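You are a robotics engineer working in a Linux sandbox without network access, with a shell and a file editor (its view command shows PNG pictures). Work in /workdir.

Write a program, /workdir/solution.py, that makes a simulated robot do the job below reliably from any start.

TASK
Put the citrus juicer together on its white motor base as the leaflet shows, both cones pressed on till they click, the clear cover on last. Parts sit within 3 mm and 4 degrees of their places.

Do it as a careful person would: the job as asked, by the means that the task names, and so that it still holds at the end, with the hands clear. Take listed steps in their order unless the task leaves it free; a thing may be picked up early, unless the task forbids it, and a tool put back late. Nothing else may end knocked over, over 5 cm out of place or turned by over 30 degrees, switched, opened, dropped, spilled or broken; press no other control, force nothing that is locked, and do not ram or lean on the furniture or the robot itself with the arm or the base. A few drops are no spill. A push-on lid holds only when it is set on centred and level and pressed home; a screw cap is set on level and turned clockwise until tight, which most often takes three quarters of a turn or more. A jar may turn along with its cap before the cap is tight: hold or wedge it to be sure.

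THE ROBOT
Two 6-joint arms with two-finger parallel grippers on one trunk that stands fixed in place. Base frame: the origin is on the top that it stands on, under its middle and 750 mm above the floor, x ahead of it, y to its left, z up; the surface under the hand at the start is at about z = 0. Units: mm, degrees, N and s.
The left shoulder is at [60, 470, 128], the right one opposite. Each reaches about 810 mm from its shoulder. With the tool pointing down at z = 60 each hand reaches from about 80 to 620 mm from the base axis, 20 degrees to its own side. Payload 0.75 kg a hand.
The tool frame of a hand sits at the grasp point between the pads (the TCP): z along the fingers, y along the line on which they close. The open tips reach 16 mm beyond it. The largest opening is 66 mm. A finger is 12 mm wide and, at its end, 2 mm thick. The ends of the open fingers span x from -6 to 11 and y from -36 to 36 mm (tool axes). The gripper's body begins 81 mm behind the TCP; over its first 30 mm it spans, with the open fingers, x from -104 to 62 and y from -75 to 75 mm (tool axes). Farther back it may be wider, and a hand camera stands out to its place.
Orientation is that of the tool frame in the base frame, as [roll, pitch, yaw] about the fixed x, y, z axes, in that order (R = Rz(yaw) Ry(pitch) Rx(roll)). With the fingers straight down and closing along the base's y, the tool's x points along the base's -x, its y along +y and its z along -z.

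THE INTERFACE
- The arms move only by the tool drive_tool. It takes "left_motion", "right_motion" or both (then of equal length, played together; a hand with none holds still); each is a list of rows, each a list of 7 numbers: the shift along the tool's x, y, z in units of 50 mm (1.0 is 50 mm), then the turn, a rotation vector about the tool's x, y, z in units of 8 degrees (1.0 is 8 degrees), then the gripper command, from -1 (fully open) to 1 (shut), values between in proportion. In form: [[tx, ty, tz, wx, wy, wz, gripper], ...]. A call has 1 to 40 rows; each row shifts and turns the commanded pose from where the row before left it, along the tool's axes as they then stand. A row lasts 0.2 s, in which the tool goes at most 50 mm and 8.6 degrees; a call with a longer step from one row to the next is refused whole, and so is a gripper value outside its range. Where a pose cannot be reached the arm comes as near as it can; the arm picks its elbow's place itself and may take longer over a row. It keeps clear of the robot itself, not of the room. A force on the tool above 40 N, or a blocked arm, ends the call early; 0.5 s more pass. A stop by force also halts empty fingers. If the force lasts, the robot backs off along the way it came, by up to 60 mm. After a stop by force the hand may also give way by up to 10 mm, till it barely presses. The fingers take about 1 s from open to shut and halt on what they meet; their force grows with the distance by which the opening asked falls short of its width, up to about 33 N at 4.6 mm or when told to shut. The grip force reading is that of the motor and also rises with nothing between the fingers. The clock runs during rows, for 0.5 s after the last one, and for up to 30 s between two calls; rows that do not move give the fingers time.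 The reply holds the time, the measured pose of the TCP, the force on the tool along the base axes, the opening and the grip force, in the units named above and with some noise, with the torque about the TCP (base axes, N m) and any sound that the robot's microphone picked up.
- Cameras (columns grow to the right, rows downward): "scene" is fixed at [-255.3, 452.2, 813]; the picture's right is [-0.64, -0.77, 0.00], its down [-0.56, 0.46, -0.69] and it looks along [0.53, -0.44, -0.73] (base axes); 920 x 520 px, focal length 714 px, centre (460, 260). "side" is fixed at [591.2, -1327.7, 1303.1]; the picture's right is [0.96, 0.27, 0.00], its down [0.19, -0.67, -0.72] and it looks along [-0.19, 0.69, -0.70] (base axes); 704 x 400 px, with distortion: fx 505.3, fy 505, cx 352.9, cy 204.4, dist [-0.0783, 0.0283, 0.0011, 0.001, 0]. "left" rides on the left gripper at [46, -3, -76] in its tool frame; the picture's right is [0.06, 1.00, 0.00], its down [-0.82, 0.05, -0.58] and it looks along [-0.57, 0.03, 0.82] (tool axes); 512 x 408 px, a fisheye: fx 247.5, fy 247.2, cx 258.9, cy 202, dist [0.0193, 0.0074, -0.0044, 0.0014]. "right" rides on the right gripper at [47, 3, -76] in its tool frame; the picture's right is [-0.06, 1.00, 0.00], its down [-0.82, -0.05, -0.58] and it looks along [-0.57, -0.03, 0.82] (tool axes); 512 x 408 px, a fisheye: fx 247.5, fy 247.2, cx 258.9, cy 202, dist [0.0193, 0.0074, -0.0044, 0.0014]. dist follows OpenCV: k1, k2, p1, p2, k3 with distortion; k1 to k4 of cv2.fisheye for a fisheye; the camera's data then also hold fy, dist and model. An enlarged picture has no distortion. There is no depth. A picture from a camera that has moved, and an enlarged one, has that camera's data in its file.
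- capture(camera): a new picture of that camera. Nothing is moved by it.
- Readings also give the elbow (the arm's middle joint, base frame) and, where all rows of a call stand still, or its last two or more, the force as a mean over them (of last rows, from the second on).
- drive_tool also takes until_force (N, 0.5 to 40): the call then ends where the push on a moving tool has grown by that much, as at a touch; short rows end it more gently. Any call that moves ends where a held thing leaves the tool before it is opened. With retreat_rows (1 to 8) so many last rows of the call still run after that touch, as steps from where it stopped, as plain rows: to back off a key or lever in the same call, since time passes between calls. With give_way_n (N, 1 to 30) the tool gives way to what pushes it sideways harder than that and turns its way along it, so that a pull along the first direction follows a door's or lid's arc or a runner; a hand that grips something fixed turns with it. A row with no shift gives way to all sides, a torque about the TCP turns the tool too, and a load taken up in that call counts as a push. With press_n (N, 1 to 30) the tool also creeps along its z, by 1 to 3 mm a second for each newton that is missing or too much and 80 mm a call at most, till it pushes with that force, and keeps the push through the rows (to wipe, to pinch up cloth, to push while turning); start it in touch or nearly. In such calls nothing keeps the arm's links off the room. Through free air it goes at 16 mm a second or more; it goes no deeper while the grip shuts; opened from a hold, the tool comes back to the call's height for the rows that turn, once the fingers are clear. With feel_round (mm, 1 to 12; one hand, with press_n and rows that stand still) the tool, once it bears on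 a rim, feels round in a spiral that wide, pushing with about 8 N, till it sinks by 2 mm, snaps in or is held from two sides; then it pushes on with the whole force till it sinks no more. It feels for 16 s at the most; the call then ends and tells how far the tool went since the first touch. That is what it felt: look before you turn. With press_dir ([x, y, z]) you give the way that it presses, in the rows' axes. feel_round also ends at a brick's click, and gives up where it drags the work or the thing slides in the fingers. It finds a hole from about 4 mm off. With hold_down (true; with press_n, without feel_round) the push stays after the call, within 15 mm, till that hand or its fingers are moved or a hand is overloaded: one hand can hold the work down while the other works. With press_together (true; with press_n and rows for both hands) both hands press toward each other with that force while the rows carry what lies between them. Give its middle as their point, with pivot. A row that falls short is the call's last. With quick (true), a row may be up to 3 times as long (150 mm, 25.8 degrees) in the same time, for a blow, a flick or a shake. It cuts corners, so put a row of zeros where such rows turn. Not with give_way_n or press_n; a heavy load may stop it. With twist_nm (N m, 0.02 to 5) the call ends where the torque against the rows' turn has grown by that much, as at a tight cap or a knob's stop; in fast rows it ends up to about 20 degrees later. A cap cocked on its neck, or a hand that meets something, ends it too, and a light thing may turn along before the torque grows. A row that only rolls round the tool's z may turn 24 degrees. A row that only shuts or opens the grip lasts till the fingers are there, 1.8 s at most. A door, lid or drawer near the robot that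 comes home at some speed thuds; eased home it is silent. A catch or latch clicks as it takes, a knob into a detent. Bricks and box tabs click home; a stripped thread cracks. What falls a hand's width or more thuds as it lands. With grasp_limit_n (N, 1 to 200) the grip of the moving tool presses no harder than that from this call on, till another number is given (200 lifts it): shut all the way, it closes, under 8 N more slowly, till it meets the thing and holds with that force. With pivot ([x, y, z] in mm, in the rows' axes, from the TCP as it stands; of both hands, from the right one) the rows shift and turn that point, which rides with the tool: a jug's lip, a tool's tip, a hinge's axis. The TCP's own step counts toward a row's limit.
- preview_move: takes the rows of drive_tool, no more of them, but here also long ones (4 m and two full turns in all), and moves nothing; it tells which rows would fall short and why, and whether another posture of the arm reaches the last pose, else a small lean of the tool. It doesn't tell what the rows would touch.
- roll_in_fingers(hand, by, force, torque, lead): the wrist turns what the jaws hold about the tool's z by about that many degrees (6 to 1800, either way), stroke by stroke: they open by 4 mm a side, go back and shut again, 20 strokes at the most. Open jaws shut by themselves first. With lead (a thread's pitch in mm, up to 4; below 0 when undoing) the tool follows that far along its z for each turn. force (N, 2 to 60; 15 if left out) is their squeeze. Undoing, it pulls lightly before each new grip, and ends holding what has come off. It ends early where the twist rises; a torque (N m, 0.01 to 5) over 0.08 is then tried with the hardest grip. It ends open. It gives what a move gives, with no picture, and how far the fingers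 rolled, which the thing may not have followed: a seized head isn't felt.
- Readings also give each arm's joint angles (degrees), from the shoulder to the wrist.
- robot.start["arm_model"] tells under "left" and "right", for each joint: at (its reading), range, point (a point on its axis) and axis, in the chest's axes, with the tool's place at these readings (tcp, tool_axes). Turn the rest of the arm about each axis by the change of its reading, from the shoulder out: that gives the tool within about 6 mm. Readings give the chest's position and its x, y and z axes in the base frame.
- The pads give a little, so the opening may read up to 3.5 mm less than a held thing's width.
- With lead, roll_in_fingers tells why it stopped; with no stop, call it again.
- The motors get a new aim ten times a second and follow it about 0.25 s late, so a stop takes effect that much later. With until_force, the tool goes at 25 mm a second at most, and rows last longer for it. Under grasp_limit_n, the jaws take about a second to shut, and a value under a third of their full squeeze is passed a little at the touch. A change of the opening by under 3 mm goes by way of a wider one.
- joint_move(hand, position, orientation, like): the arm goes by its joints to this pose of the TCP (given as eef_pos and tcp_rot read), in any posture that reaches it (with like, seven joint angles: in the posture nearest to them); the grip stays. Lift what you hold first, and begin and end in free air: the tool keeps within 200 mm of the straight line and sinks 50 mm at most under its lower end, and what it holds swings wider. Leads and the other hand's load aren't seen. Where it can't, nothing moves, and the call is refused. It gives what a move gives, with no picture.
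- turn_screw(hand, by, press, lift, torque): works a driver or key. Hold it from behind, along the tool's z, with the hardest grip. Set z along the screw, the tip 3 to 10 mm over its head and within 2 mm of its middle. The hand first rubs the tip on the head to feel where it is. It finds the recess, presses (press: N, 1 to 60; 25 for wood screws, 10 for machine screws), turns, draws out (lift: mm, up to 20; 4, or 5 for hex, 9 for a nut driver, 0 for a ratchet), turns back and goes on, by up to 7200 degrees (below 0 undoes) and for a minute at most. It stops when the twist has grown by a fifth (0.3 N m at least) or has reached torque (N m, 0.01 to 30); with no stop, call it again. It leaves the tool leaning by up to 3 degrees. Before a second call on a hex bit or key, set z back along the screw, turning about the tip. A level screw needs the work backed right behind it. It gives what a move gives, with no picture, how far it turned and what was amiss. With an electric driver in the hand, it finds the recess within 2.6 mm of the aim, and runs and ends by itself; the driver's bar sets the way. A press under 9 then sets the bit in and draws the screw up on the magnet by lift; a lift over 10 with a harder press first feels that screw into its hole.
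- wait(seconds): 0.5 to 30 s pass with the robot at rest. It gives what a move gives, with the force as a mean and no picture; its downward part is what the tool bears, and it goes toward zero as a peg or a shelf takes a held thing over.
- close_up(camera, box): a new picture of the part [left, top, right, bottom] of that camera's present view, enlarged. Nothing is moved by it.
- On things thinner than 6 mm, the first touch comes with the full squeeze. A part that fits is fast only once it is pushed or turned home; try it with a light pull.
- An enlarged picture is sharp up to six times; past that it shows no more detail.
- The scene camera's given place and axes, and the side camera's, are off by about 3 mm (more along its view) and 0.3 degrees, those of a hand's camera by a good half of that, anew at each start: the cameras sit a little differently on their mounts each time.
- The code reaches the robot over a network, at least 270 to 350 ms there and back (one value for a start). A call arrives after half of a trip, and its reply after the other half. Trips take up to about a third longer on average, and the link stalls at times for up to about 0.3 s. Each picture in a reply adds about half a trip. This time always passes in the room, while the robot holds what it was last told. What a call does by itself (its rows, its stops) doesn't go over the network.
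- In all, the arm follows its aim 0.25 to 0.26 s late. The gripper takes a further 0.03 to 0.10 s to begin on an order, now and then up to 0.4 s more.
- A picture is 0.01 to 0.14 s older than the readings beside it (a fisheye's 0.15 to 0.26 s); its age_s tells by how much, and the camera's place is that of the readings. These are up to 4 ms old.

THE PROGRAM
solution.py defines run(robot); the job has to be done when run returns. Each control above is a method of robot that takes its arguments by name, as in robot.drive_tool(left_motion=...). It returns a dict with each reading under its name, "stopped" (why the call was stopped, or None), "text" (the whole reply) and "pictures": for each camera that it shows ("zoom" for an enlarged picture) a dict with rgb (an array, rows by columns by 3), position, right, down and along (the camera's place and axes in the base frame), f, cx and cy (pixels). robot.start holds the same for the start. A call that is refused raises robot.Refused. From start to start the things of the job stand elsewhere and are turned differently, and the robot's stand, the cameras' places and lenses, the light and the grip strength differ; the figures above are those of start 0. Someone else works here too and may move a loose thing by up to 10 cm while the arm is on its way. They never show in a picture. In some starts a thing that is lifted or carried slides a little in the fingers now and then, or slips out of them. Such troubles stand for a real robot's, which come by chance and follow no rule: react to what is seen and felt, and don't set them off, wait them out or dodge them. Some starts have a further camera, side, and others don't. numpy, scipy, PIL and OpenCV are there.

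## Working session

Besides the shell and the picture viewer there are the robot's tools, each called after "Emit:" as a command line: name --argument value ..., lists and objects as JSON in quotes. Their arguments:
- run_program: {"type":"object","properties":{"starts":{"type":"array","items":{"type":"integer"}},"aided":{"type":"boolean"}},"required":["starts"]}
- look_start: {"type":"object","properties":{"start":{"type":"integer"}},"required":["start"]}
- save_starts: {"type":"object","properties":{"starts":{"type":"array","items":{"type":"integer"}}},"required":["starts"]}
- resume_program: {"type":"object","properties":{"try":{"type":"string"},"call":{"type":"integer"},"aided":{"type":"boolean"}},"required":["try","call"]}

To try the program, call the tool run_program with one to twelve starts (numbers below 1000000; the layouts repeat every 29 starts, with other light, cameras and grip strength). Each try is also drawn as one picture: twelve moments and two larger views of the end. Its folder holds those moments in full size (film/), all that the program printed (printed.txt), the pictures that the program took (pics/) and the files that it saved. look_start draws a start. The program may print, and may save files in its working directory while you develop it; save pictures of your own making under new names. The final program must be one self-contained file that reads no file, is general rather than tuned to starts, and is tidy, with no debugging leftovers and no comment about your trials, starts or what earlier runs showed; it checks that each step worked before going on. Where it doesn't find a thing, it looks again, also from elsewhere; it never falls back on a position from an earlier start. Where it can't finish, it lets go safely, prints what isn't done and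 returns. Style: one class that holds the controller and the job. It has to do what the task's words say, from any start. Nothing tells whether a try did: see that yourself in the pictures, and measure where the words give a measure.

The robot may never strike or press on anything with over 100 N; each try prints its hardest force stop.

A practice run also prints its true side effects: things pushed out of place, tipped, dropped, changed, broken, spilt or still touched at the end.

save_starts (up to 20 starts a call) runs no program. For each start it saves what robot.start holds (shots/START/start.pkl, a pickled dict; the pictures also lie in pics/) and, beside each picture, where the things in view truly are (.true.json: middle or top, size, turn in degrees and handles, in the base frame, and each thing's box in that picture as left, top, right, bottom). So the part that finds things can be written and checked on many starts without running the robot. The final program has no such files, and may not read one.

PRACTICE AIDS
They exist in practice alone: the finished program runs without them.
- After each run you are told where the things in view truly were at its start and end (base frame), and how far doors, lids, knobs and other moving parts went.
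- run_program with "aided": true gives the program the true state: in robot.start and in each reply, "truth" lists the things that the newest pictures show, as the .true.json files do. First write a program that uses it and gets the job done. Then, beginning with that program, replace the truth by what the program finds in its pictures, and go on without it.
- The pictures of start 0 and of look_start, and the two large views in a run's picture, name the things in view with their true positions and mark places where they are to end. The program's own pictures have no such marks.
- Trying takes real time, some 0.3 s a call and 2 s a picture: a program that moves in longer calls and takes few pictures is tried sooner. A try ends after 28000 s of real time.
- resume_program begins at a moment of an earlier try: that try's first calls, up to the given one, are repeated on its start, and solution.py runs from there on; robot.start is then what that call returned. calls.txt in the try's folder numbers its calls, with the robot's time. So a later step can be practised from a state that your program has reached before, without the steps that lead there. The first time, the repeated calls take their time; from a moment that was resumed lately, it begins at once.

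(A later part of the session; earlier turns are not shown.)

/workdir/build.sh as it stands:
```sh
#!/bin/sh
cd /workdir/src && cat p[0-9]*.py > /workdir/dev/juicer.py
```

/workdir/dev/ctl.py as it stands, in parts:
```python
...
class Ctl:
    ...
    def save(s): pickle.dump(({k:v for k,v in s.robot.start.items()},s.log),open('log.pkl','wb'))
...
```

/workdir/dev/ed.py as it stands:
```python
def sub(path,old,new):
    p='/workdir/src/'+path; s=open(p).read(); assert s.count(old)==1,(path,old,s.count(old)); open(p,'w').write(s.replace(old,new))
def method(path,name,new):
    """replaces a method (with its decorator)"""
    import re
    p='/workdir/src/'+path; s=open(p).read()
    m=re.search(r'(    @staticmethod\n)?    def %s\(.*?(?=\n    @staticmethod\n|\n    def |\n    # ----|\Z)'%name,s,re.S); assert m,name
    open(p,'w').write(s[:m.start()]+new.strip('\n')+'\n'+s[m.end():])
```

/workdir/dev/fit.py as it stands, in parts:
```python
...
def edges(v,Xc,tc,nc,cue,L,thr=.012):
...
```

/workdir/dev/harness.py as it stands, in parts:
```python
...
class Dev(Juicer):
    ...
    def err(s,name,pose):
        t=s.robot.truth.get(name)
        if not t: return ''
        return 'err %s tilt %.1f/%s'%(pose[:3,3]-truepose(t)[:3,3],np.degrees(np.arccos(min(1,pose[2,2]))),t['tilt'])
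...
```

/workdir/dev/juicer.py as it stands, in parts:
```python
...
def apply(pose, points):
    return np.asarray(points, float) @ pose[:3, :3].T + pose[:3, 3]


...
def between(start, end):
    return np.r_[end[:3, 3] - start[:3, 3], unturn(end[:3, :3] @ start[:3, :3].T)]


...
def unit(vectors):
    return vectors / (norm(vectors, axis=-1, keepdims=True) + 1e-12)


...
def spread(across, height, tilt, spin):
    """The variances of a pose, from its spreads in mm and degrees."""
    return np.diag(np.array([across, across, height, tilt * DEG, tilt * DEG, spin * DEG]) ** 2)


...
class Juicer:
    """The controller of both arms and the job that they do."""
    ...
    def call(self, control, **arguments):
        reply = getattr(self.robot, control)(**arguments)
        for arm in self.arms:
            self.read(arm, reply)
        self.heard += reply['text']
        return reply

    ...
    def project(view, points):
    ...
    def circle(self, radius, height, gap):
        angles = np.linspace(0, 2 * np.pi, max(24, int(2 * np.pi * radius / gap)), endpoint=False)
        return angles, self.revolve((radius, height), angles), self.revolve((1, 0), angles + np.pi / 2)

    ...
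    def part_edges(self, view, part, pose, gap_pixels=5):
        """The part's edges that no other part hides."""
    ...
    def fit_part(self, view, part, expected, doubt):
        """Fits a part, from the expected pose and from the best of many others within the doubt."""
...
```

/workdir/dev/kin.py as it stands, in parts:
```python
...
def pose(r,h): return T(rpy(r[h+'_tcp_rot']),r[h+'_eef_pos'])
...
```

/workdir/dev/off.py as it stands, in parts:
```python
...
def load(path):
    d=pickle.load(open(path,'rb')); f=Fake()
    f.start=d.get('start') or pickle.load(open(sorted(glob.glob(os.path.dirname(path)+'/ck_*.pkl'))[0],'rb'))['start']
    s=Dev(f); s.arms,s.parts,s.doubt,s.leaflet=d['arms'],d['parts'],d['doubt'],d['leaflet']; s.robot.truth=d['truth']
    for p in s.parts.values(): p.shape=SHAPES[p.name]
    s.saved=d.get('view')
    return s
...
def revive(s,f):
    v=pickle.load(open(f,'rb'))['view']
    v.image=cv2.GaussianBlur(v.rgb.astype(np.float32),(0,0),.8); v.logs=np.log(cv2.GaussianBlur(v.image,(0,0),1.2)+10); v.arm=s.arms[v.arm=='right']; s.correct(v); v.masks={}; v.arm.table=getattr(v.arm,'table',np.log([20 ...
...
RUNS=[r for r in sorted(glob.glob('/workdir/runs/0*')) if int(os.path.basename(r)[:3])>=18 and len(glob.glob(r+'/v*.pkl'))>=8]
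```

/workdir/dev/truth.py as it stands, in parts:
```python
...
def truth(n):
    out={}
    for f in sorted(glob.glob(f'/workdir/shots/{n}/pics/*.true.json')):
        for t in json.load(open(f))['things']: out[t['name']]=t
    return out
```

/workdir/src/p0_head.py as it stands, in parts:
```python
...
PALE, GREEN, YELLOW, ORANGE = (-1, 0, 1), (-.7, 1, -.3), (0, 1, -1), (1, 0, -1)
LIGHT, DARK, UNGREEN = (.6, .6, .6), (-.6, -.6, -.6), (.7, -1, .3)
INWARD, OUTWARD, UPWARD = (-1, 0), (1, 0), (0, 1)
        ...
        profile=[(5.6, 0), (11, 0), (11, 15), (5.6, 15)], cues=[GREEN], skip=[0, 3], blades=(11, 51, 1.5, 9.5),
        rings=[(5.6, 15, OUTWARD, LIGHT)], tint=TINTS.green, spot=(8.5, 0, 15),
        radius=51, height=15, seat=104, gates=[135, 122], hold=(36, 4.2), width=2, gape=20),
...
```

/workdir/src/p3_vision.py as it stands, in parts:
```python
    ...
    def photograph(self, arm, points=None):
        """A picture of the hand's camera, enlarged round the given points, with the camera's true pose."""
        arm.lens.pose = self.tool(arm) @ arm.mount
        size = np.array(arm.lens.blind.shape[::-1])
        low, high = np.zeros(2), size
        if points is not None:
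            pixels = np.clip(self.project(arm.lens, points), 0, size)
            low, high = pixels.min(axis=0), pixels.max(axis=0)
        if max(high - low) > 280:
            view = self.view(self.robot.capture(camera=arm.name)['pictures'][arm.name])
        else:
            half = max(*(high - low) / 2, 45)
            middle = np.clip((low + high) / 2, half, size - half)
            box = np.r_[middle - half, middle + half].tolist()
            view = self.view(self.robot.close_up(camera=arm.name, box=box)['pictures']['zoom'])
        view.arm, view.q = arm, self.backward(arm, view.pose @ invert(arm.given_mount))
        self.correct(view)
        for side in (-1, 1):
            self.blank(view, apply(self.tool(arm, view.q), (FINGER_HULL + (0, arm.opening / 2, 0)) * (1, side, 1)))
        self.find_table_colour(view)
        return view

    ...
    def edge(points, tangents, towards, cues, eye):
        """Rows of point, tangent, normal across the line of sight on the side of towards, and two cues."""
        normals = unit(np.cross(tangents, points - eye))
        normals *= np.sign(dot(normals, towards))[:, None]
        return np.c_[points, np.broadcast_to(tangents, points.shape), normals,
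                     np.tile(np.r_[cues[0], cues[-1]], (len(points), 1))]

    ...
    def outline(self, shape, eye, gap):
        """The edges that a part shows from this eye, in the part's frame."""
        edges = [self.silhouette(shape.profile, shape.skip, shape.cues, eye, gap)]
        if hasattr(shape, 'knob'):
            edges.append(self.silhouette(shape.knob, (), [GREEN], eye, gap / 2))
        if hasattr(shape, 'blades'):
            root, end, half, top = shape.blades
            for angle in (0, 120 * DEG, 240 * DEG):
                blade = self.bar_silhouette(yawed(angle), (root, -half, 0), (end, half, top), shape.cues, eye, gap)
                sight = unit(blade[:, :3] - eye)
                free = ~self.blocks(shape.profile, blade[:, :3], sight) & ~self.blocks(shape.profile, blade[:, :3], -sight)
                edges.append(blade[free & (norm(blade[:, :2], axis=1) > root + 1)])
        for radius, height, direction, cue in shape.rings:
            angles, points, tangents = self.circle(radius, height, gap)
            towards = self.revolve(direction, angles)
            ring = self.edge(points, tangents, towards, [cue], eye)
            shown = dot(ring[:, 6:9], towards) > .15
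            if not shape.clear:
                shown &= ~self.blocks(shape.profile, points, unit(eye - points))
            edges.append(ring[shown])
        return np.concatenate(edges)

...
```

View /workdir/pics/m.png

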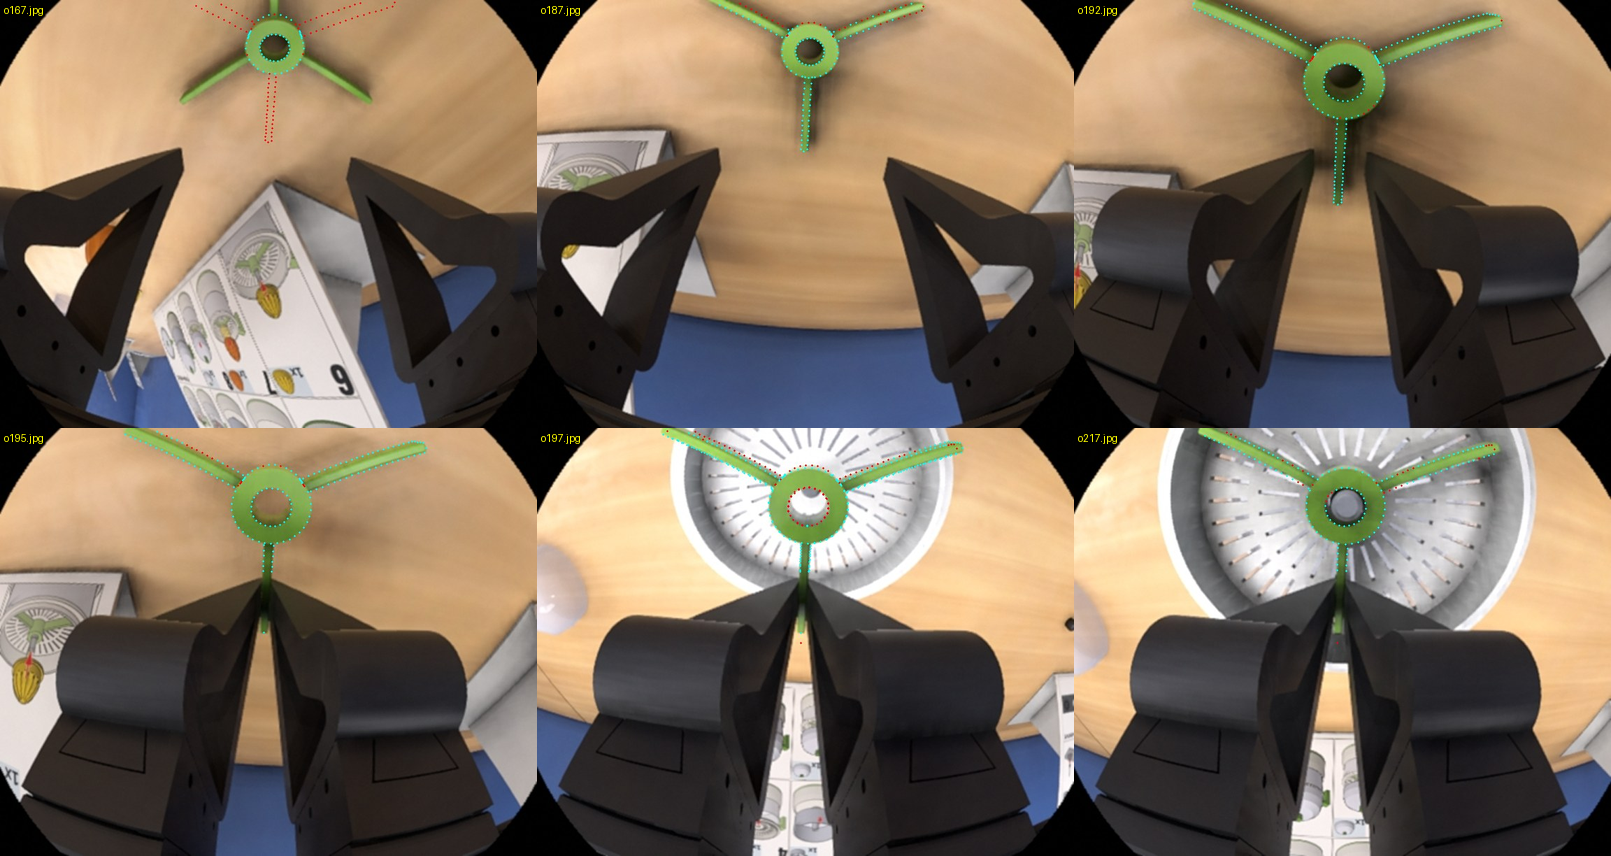

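```bash
cd /workdir && grep "sweep" runs/024_start52/log.txt | head -14 | cut -c1-170; cat > dev/t_g.py <<'E'
from off import *
import off
run,n=sys.argv[1],int(sys.argv[2])
s=load(f'{run}/v{n:03d}.pkl'); v=revive(s,f'{run}/v{n:03d}.pkl'); arm=v.arm
part=arm.held=s.parts[arm.held.name]
tool=s.tool(arm,v.q); expected=tool@arm.grasp
lever=np.eye(6); lever[:3,3:]=np.cross(np.eye(3),expected[:3,3]-apply(tool,FINGERTIP)).T
s.overlay=lambda *a:None
ims=[]
for d in (spread(.01,.01,.01,.01),spread(1.5,1.5,3,3),spread(4,6,10,8),spread(3,4,22,15)):
    for f in ('fit','part'):
        r=s.fit_part(v,part,expected,lever@d@lever.T) if f=='part' else s.fit(v,lambda p:s.part_edges(v,part,p),expected,lever@d@lever.T)
        print(f,np.sqrt(np.diag(d))[[0,2,3]]*[1,1,57],'share %.2f'%r.share,r.count,between(expected,r.pose)*np.r_[1,1,1,[1/DEG]*3],s.err(part.name,r.pose))
        if f=='part':
            im=cv2.resize(v.rgb,None,fx=3,fy=3,interpolation=cv2.INTER_CUBIC); u=s.project(v,apply(r.pose,r.edges[:,:3]))
            for a,g,iv in zip(u,r.good,r.in_view):
                if iv: cv2.circle(im,(int(a[0]*3),int(a[1]*3)),2,(0,0,255) if g else (255,0,0),-1)
            ims.append(im[:450,300:1300])
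print(np.sqrt(np.diag(np.linalg.inv(r.information)))*np.r_[1,1,1,[1/DEG]*3])
Image.fromarray(np.vstack([np.hstack(ims[:2]),np.hstack(ims[2:])])).save('/workdir/pics/m.png')
E
cd dev && python3 t_g.py ../runs/024_start52 195 && python3 t_g.py ../runs/024_start52 197
```

```text
[20 35s]   l measure sweep share 0.61 n 49 seen 0.9 surp 0.4 OK shift [ 1.   0.2 -0.6 -0.1  0.1  3. ] err [ 2.6 -3.9 -0. ] tilt 0.0/0
[20 35s]   l measure sweep share 0.60 n 48 seen 1.0 surp 0.6 NO shift [1.1 0.3 0.  0.  0.1 2. ] err [ 2.6 -3.9 -0. ] tilt 0.0/0
[20 35s]   l measure sweep share 0.60 n 48 seen 1.0 surp 0.7 NO shift [ 1.3  0.3 -0.5 -0.1  0.1  2.6] err [ 2.6 -3.9 -0. ] tilt 0.0/0
[20 35s]   r measure sweep share 0.49 n 33 seen 1.0 surp 0.5 NO shift [-0.3 -0.8 -1.3 -0.1  0.1  0.5] err [ 2.6 -3.9 -0. ] tilt 0.0/0
[20 35s] identify sweep (array([401.7, 268.2,  -0. ]), 'err [ 2.6 -3.9 -0. ] tilt 0.0/0')
[58 126s]   r measure sweep share 0.49 n 35 seen 1.0 surp 0.1 NO shift [ 0.1 -0.1 -0.1 -0.   0.  -0. ] err [ 3.   5.1 -0. ] tilt 0.0/0
[62 138s]   l measure sweep share 0.63 n 52 seen 0.9 surp 1.6 NO shift [ 2.5  1.8  0.8  0.1 -0.1 -2.2] err [-0.6  4.1 -0. ] tilt 0.0/0
[115 231s]   r measure sweep share 0.57 n 40 seen 1.0 surp 0.4 NO shift [-0.5  0.4  0.2  0.  -0.   2. ] err [-1.1  2.9 -0. ] tilt 0.0/0
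[128 255s]   r measure sweep share 0.45 n 32 seen 1.0 surp 0.5 NO shift [ 0.4  0.5  0.4  0.  -0.  -2.7] err [-1.1  2.9 -0. ] tilt 0.0/0
[155 292s]   r measure sweep share 0.50 n 38 seen 1.0 surp 0.6 NO shift [ 0.2  1.   0.6  0.  -0.   0.8] err [-1.2  2.9 -0. ] tilt 0.0/0
[159 300s]   r measure sweep share 0.48 n 34 seen 1.0 surp 0.6 NO shift [ 0.6  0.9  0.5  0.  -0.  -0. ] err [-1.3  2.9 -0. ] tilt 0.0/0
[162 306s] checkpoint sweep
[162 306s] plan sweep left lean 17 cost 0.4 q [ 29.2  16.1 113.5  13.1  36.2 -41.5] 0.6s
[165 316s]   l measure sweep share 0.68 n 46 seen 0.6 surp 0.2 NO shift [-0.3  0.1 -0.   0.   0.  -0. ] err [-1.1  2.8 -0. ] tilt 0.0/0
fit [0. 0. 0.] share 0.70 128 [-0.  0. -0. -0. -0. -0.] err [-2.5  2.4  3. ] tilt 0.4/2
part [0. 0. 0.] share 0.70 128 [-0.  0. -0. -0. -0. -0.] err [-2.5  2.4  3. ] tilt 0.4/2
fit [1.5 1.5 3. ] share 0.89 158 [ 0.5  0.3 -0.4  0.3 -2.3 -0. ] err [-1.9  2.7  2.6] tilt 1.9/2
part [1.5 1.5 3. ] share 0.90 160 [ 0.6  0.3 -0.4  0.3 -2.3 -0. ] err [-1.9  2.7  2.6] tilt 2.0/2
fit [4.  6.  9.9] share 0.87 159 [ 0.6  0.2  0.2  0.1 -3.8 -0.1] err [-1.8  2.6  3.3] tilt 3.4/2
part [4.  6.  9.9] share 0.90 163 [ 0.6  0.2  0.2  0.1 -3.7 -0.1] err [-1.8  2.6  3.2] tilt 3.3/2
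fit [ 3.   4.  21.9] share 0.87 159 [ 0.6  0.2  0.2  0.2 -3.6 -0.1] err [-1.8  2.6  3.2] tilt 3.2/2
part [ 3.   4.  21.9] share 0.90 163 [ 0.6  0.2  0.1  0.1 -3.6 -0.1] err [-1.8  2.6  3.2] tilt 3.2/2
[0.2 0.3 0.8 1.3 1.2 0.4]
fit [0. 0. 0.] share 0.66 120 [-0.  0. -0.  0. -0. -0.] err [ 0.8 -0.5 -0.5] tilt 0.3/0
part [0. 0. 0.] share 0.66 120 [-0.  0. -0.  0. -0. -0.] err [ 0.8 -0.5 -0.5] tilt 0.3/0
fit [1.5 1.5 3. ] share 0.64 114 [ 0.1  0.  -0.2  0.2 -0.7 -0. ] err [ 0.9 -0.5 -0.7] tilt 0.4/0
part [1.5 1.5 3. ] share 0.64 114 [ 0.1  0.  -0.2  0.2 -0.7 -0. ] err [ 0.9 -0.5 -0.7] tilt 0.4/0
fit [4.  6.  9.9] share 0.76 123 [ 1.6 -0.  -0.3 -0.  -6.9  0. ] err [ 2.4 -0.5 -0.8] tilt 6.6/0
part [4.  6.  9.9] share 0.80 129 [ 1.7  0.  -0.4  0.1 -7.   0.1] err [ 2.4 -0.5 -0.9] tilt 6.7/0
fit [ 3.   4.  21.9] share 0.71 117 [ 1.3 -0.2 -0.3 -1.1 -5.4 -0.1] err [ 2.  -0.7 -0.8] tilt 5.2/0
part [ 3.   4.  21.9] share 0.80 131 [ 1.7  0.  -0.6  0.1 -6.9  0. ] err [ 2.5 -0.5 -1.1] tilt 6.6/0
[0.3 0.5 1.1 2.3 1.3 0.6]
```

View /workdir/pics/m.png

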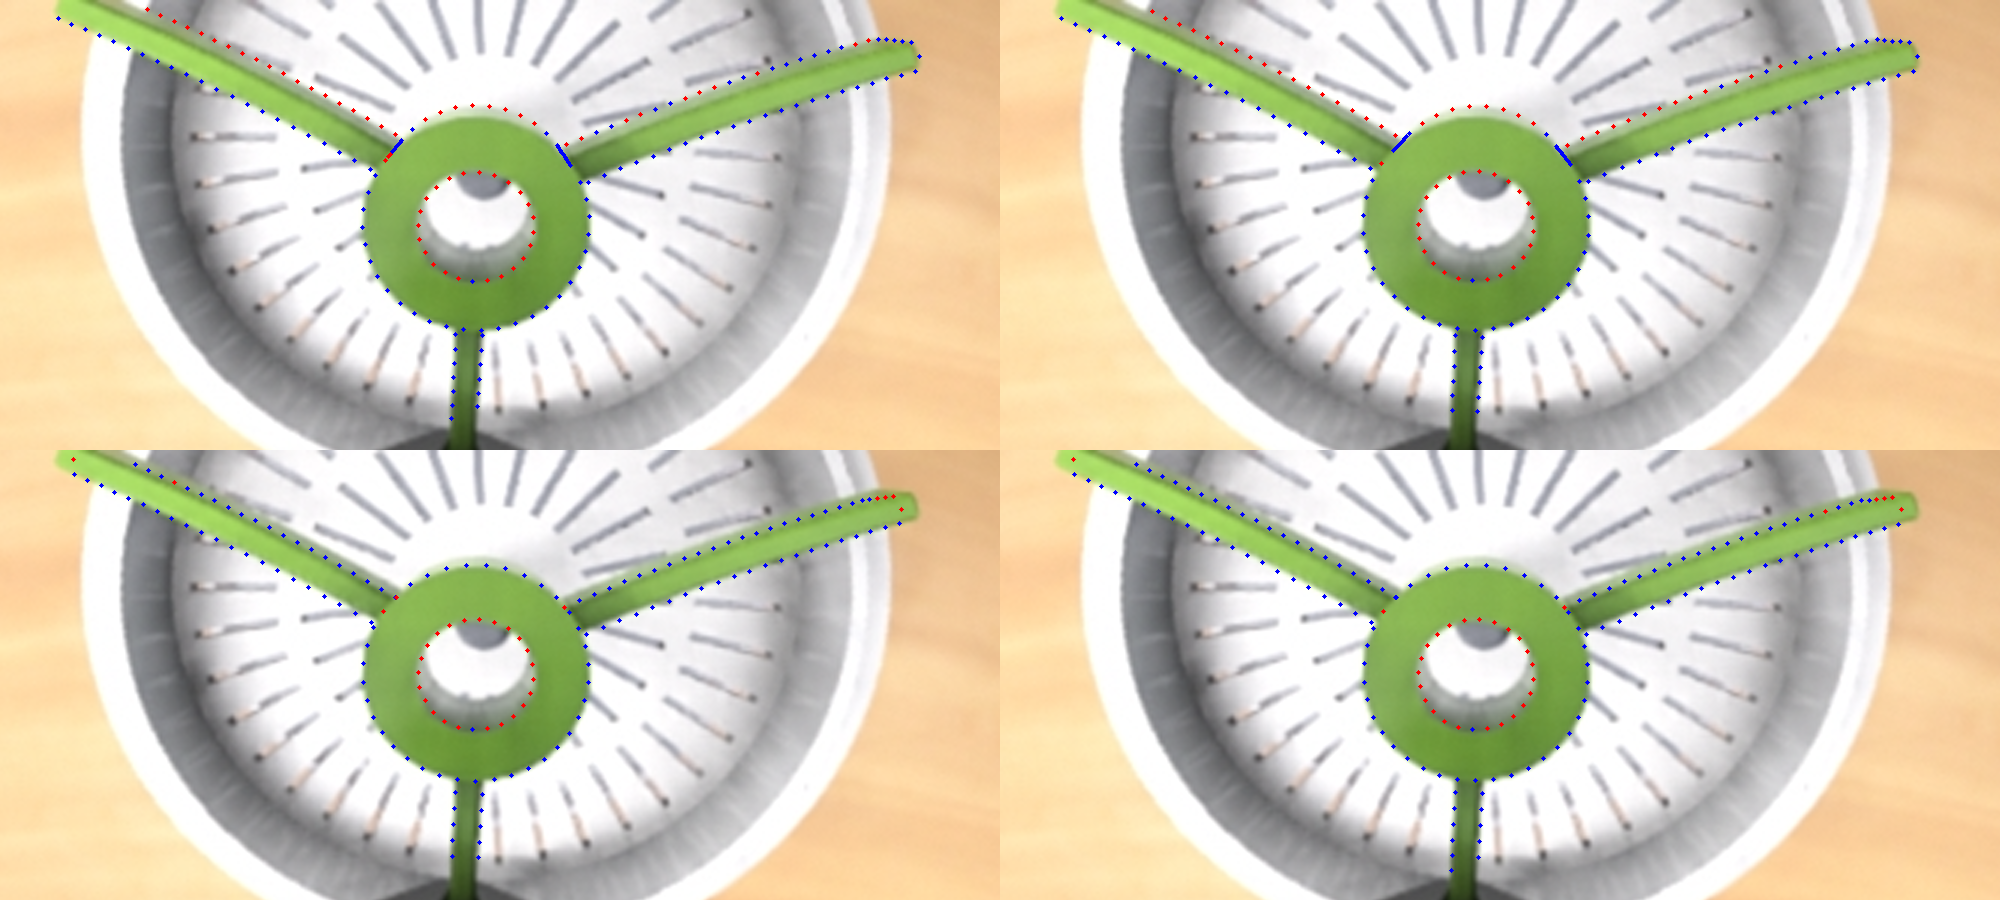

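```bash
cd /workdir && cat > /tmp/e.py <<'E'
import sys; sys.path.insert(0,'/workdir/dev')
from ed import *
sub('p3_vision.py',"""self.robot.capture(camera=arm.name)['pictures']""","""self.call('capture', camera=arm.name)['pictures']""")
sub('p3_vision.py',"""self.robot.close_up(camera=arm.name, box=box)['pictures']""","""self.call('close_up', camera=arm.name, box=box)['pictures']""")
sub('p3_vision.py',"""        for radius, height, direction, cue in shape.rings:""","""        for radius, height, direction, *cues in shape.rings:""")
sub('p3_vision.py',"""ring = self.edge(points, tangents, towards, [cue], eye)""","""ring = self.edge(points, tangents, towards, cues, eye)""")
sub('p0_head.py',"""rings=[(5.6, 15, OUTWARD, LIGHT)], tint""","""rings=[(5.6, 15, OUTWARD, LIGHT, GREEN)], tint""")
E
python3 /tmp/e.py; ./build.sh; cd dev; python3 t_g.py ../runs/024_start52 197; python3 - <<'E'
import pickle
d=pickle.load(open('/workdir/runs/024_start52/ck_jug.pkl','rb'))
print(d['start'].keys()); print(d['start']['text'][:1500])
E
```

```text
fit [0. 0. 0.] share 0.78 143 [-0.  0. -0.  0. -0. -0.] err [ 0.8 -0.5 -0.5] tilt 0.3/0
part [0. 0. 0.] share 0.78 143 [-0.  0. -0.  0. -0. -0.] err [ 0.8 -0.5 -0.5] tilt 0.3/0
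fit [1.5 1.5 3. ] share 0.79 139 [ 0.2  0.  -0.2  0.2 -0.8 -0. ] err [ 0.9 -0.5 -0.7] tilt 0.5/0
part [1.5 1.5 3. ] share 0.79 139 [ 0.2  0.  -0.2  0.2 -0.8 -0. ] err [ 0.9 -0.5 -0.7] tilt 0.5/0
fit [4.  6.  9.9] share 0.91 147 [ 1.6  0.  -0.4  0.1 -6.8  0. ] err [ 2.4 -0.5 -0.9] tilt 6.5/0
part [4.  6.  9.9] share 0.95 153 [ 1.6  0.  -0.4  0.2 -6.7  0.1] err [ 2.4 -0.5 -0.9] tilt 6.4/0
fit [ 3.   4.  21.9] share 0.91 147 [ 1.6 -0.1 -0.5 -0.4 -6.5 -0. ] err [ 2.4 -0.6 -1. ] tilt 6.2/0
part [ 3.   4.  21.9] share 0.94 151 [ 1.7 -0.  -0.6  0.  -6.7  0. ] err [ 2.4 -0.5 -1.1] tilt 6.3/0
[0.3 0.4 1.  2.1 1.2 0.6]
dict_keys(['stopped', 'text', 'clock', 'left_eef_pos', 'left_tcp_rot', 'left_contact_force', 'left_wrist_torque', 'left_opening', 'left_gripper_force', 'left_joint angles', 'left_elbow', 'right_eef_pos', 'right_tcp_rot', 'right_contact_force', 'right_wrist_torque', 'right_opening', 'right_gripper_force', 'right_joint angles', 'right_elbow', 'chest position', 'chest axes', 'truth', 'pictures', 'arm_model'])
clock: 0.0
left_eef_pos: [295.4, 196.2, 276.3]
left_tcp_rot: [179.6, -0.3, -180.0]
left_contact_force: [-0.1, 0.9, 0.0]
left_wrist_torque: [0.01, 0.05, -0.01]
left_opening: 66.0
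left_gripper_force: 0.1
left_joint angles: [49.3, 1.4, 0.0, 79.1, 0.0, 100.0, 49.2]
left_elbow: [106.8, 419.6, 426.3]
right_eef_pos: [349.0, -64.2, 231.5]
right_tcp_rot: [-179.4, -0.4, 180.0]
right_contact_force: [-0.2, -0.5, -0.6]
right_wrist_torque: [-0.01, 0.03, 0.01]
right_opening: 65.7
right_gripper_force: 0.1
right_joint angles: [54.6, 32.8, 0.0, 41.0, 0.0, 107.0, 54.5]
right_elbow: [180.7, -296.0, 345.5]
chest position: [0.0, 0.1, 128.2]
chest axes: [[1.0, 0.0, 0.0], [0.0, 1.0, 0.0], [0.0, 0.0, 1.0]]
```

```bash
cd /workdir/dev && cat > t_g2.py <<'E'
from off import *
import re
name=sys.argv[1]
orig=Juicer.outline
def top_only(self,shape,eye,gap):
    e=orig(self,shape,eye,gap)
    return e[e[:,2]>9] if hasattr(shape,'blades') and unit(eye)[2]>.85 else e
for run in RUNS:
    if not os.path.exists(run+'/log.txt'): continue
    ns=[int(re.match(r'\[(\d+)',l).group(1)) for l in open(run+'/log.txt') if 'gauge '+name in l][:3]
    for n in ns:
        f=f'{run}/v{n:03d}.pkl'
        if not os.path.exists(f): continue
        s=load(f); v=revive(s,f); arm=v.arm
        if not arm.held or name not in s.robot.truth: continue
        part=arm.held=s.parts[arm.held.name]
        tool=s.tool(arm,v.q); expected=tool@arm.grasp
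        lever=np.eye(6); lever[:3,3:]=np.cross(np.eye(3),expected[:3,3]-apply(tool,FINGERTIP)).T
        s.overlay=lambda *a:None; out=[]
        for o in (orig,top_only):
            Juicer.outline=o
            for d in (spread(1.5,1.5,3,3),spread(4,6,10,8)):
                r=s.fit_part(v,part,expected,lever@d@lever.T); t=s.robot.truth[name]
                out.append('%.2f %4.1f dz%4.1f'%(r.share,np.degrees(np.arccos(r.pose[2,2])),r.pose[2,3]-(t['centre'][2]-7.5)))
        print(os.path.basename(run),n,'true',t['tilt'],'exp %.1f'%np.degrees(np.arccos(expected[2,2])),' | '.join(out))
E
python3 t_g2.py sweep
```

```text
019_start43 152 true 0 exp 0.4 0.99  0.8 dz-1.8 | 0.99  0.6 dz-2.1 | 0.98  0.5 dz-1.4 | 0.98  0.4 dz-1.7
019_start43 183 true 0 exp 0.4 0.98  0.7 dz-1.3 | 0.98  0.6 dz-1.5 | 0.98  0.3 dz-1.0 | 0.98  0.2 dz-1.2
019_start43 185 true 1 exp 0.2 0.86  1.7 dz 1.2 | 0.88  8.9 dz-0.1 | 0.95  1.3 dz 1.4 | 0.97  0.7 dz 1.1
019_start44 173 true 0 exp 0.3 0.88  0.9 dz-0.2 | 0.87  1.5 dz-0.1 | 0.95  0.5 dz-0.1 | 0.95  1.0 dz 0.0
019_start44 175 true 3 exp 0.6 0.82  0.3 dz 3.1 | 0.81  0.5 dz 3.0 | 0.95  0.3 dz 3.1 | 0.94  0.3 dz 3.2
019_start44 197 true 1 exp 1.3 0.77  1.5 dz 0.1 | 0.75  1.6 dz 0.1 | 0.84  1.1 dz 0.1 | 0.86  1.0 dz 0.0
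020_start40 320 true 1 exp 0.5 0.96  0.2 dz 0.5 | 0.97  0.5 dz 0.7 | 0.96  1.0 dz 0.9 | 0.97  0.6 dz 0.7
020_start40 322 true 1 exp 0.4 0.92  1.0 dz 0.1 | 0.91  1.2 dz 0.2 | 0.99  0.6 dz 0.3 | 0.99  0.7 dz 0.3
020_start40 345 true 0 exp 0.2 0.91  0.6 dz 0.3 | 0.89  0.9 dz 0.3 | 0.94  0.6 dz 0.3 | 0.95  0.5 dz 0.3
020_start41 162 true 0 exp 0.4 0.85  0.6 dz 0.2 | 0.94  2.4 dz 0.5 | 0.87  0.5 dz 0.0 | 0.98  1.9 dz 0.6
020_start41 164 true 1 exp 0.6 0.95  0.5 dz-0.5 | 0.95  1.2 dz-0.3 | 0.99  0.1 dz-0.4 | 0.99  0.7 dz-0.2
020_start41 182 true 1 exp 0.2 0.91  0.4 dz-0.2 | 0.91  0.4 dz-0.2 | 0.93  0.4 dz-0.2 | 0.93  0.5 dz-0.2
020_start45 166 true 0 exp 0.1 0.97  1.3 dz-0.7 | 0.97  1.5 dz-0.7 | 0.98  0.8 dz-0.6 | 0.98  1.1 dz-0.7
020_start45 168 true 2 exp 0.7 0.95  0.6 dz 0.1 | 0.96  0.6 dz 0.1 | 0.98  0.7 dz 0.3 | 0.98  0.9 dz 0.3
020_start45 203 true 0 exp 1.7 0.91  1.6 dz 0.5 | 0.92  1.4 dz 0.4 | 0.98  1.5 dz 0.5 | 0.97  1.0 dz 0.5
020_start46 188 true 0 exp 0.1 0.98  0.9 dz-0.1 | 0.97  1.3 dz-0.1 | 0.98  0.2 dz-0.3 | 0.98  0.8 dz-0.2
020_start46 190 true 0 exp 0.5 0.98  0.3 dz 0.5 | 0.98  0.3 dz 0.4 | 0.97  0.5 dz 0.4 | 0.96  1.1 dz 0.6
020_start46 213 true 0 exp 0.4 0.91  0.9 dz 0.2 | 0.93  1.2 dz 0.2 | 0.97  0.2 dz 0.1 | 0.96  0.4 dz 0.4
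020_start47 359 true 0 exp 0.2 0.99  0.9 dz 0.9 | 0.97  1.7 dz 1.4 | 1.00  0.5 dz 1.3 | 1.00  0.5 dz 1.7
020_start47 361 true 0 exp 0.3 0.92  0.4 dz-1.2 | 0.85  8.5 dz-2.3 | 1.00  0.5 dz-0.9 | 0.99  0.8 dz-0.8
020_start47 381 true 1 exp 0.1 0.82  0.1 dz-0.6 | 0.80  0.0 dz-0.5 | 0.95  0.5 dz-0.6 | 0.94  1.3 dz-0.4
020_start48 171 true 1 exp 0.5 0.95  1.4 dz-1.6 | 0.96  1.5 dz-1.7 | 0.98  1.1 dz-0.9 | 0.99  0.9 dz-1.5
020_start48 173 true 3 exp 0.2 0.96  0.7 dz 0.8 | 0.96  0.8 dz 0.7 | 0.99  0.6 dz 1.0 | 0.99  1.1 dz 0.9
020_start48 199 true 2 exp 0.3 0.87  0.3 dz-0.4 | 0.87  0.3 dz-0.5 | 0.93  0.2 dz-0.3 | 0.94  0.8 dz-0.5
020_start49 165 true 0 exp 0.3 0.93  0.8 dz 0.5 | 0.95  2.1 dz 0.8 | 0.97  0.3 dz 0.4 | 0.98  1.7 dz 0.9
020_start49 167 true 2 exp 0.6 0.94  0.3 dz-0.9 | 0.94  0.5 dz-0.8 | 0.99  0.3 dz-0.9 | 0.99  0.2 dz-0.7
020_start49 193 true 1 exp 0.8 0.91  0.8 dz-0.3 | 0.91  0.9 dz-0.2 | 0.97  0.7 dz-0.3 | 0.97  0.7 dz-0.2
020_start50 155 true 0 exp 0.4 0.96  0.8 dz 1.0 | 0.95  1.9 dz 1.2 | 1.00  0.3 dz 0.9 | 0.98  1.3 dz 1.4
020_start50 157 true 2 exp 0.7 0.94  2.6 dz-0.0 | 0.92  3.4 dz 0.1 | 0.97  1.6 dz 0.4 | 0.98  3.0 dz 0.2
020_start50 182 true 2 exp 1.2 0.90  1.2 dz-0.7 | 0.90  1.1 dz-0.6 | 0.96  1.2 dz-0.6 | 0.95  1.0 dz-0.5
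024_start46 174 true 0 exp 0.0 0.99  0.8 dz 0.5 | 0.99  1.2 dz 0.4 | 0.97  0.3 dz 0.3 | 0.97  0.8 dz 0.4
024_start46 176 true 1 exp 0.3 0.94  0.6 dz-0.1 | 0.94  0.8 dz-0.3 | 0.92  0.9 dz-0.2 | 0.92  1.8 dz-0.1
024_start46 197 true 1 exp 0.5 0.86  1.0 dz 0.3 | 0.88  1.4 dz 0.3 | 0.95  0.5 dz 0.2 | 0.96  0.3 dz 0.3
024_start51 180 true 0 exp 0.1 1.00  0.2 dz-0.6 | 0.99  0.0 dz-0.5 | 0.99  0.7 dz-0.8 | 0.99  1.9 dz-0.3
024_start51 182 true 1 exp 0.7 0.94  1.0 dz 0.2 | 0.94  1.0 dz 0.1 | 0.97  1.1 dz 0.0 | 0.96  1.4 dz 0.1
024_start51 205 true 2 exp 1.0 0.82  1.6 dz-1.2 | 0.93  4.0 dz-1.0 | 0.96  0.8 dz-1.4 | 0.94  0.6 dz-1.2
024_start52 195 true 2 exp 0.4 0.90  2.0 dz 1.1 | 0.90  3.4 dz 1.8 | 0.94  0.3 dz 2.0 | 0.96  1.3 dz 2.1
024_start52 197 true 0 exp 0.3 0.79  0.5 dz-1.2 | 0.95  6.4 dz-1.4 | 0.97  0.4 dz-0.8 | 0.99  0.6 dz-0.6
024_start52 217 true 7 exp 0.3 0.85  0.3 dz 0.7 | 0.83  0.1 dz 0.8 | 0.95  1.0 dz 1.1 | 0.97  4.2 dz 1.5
```

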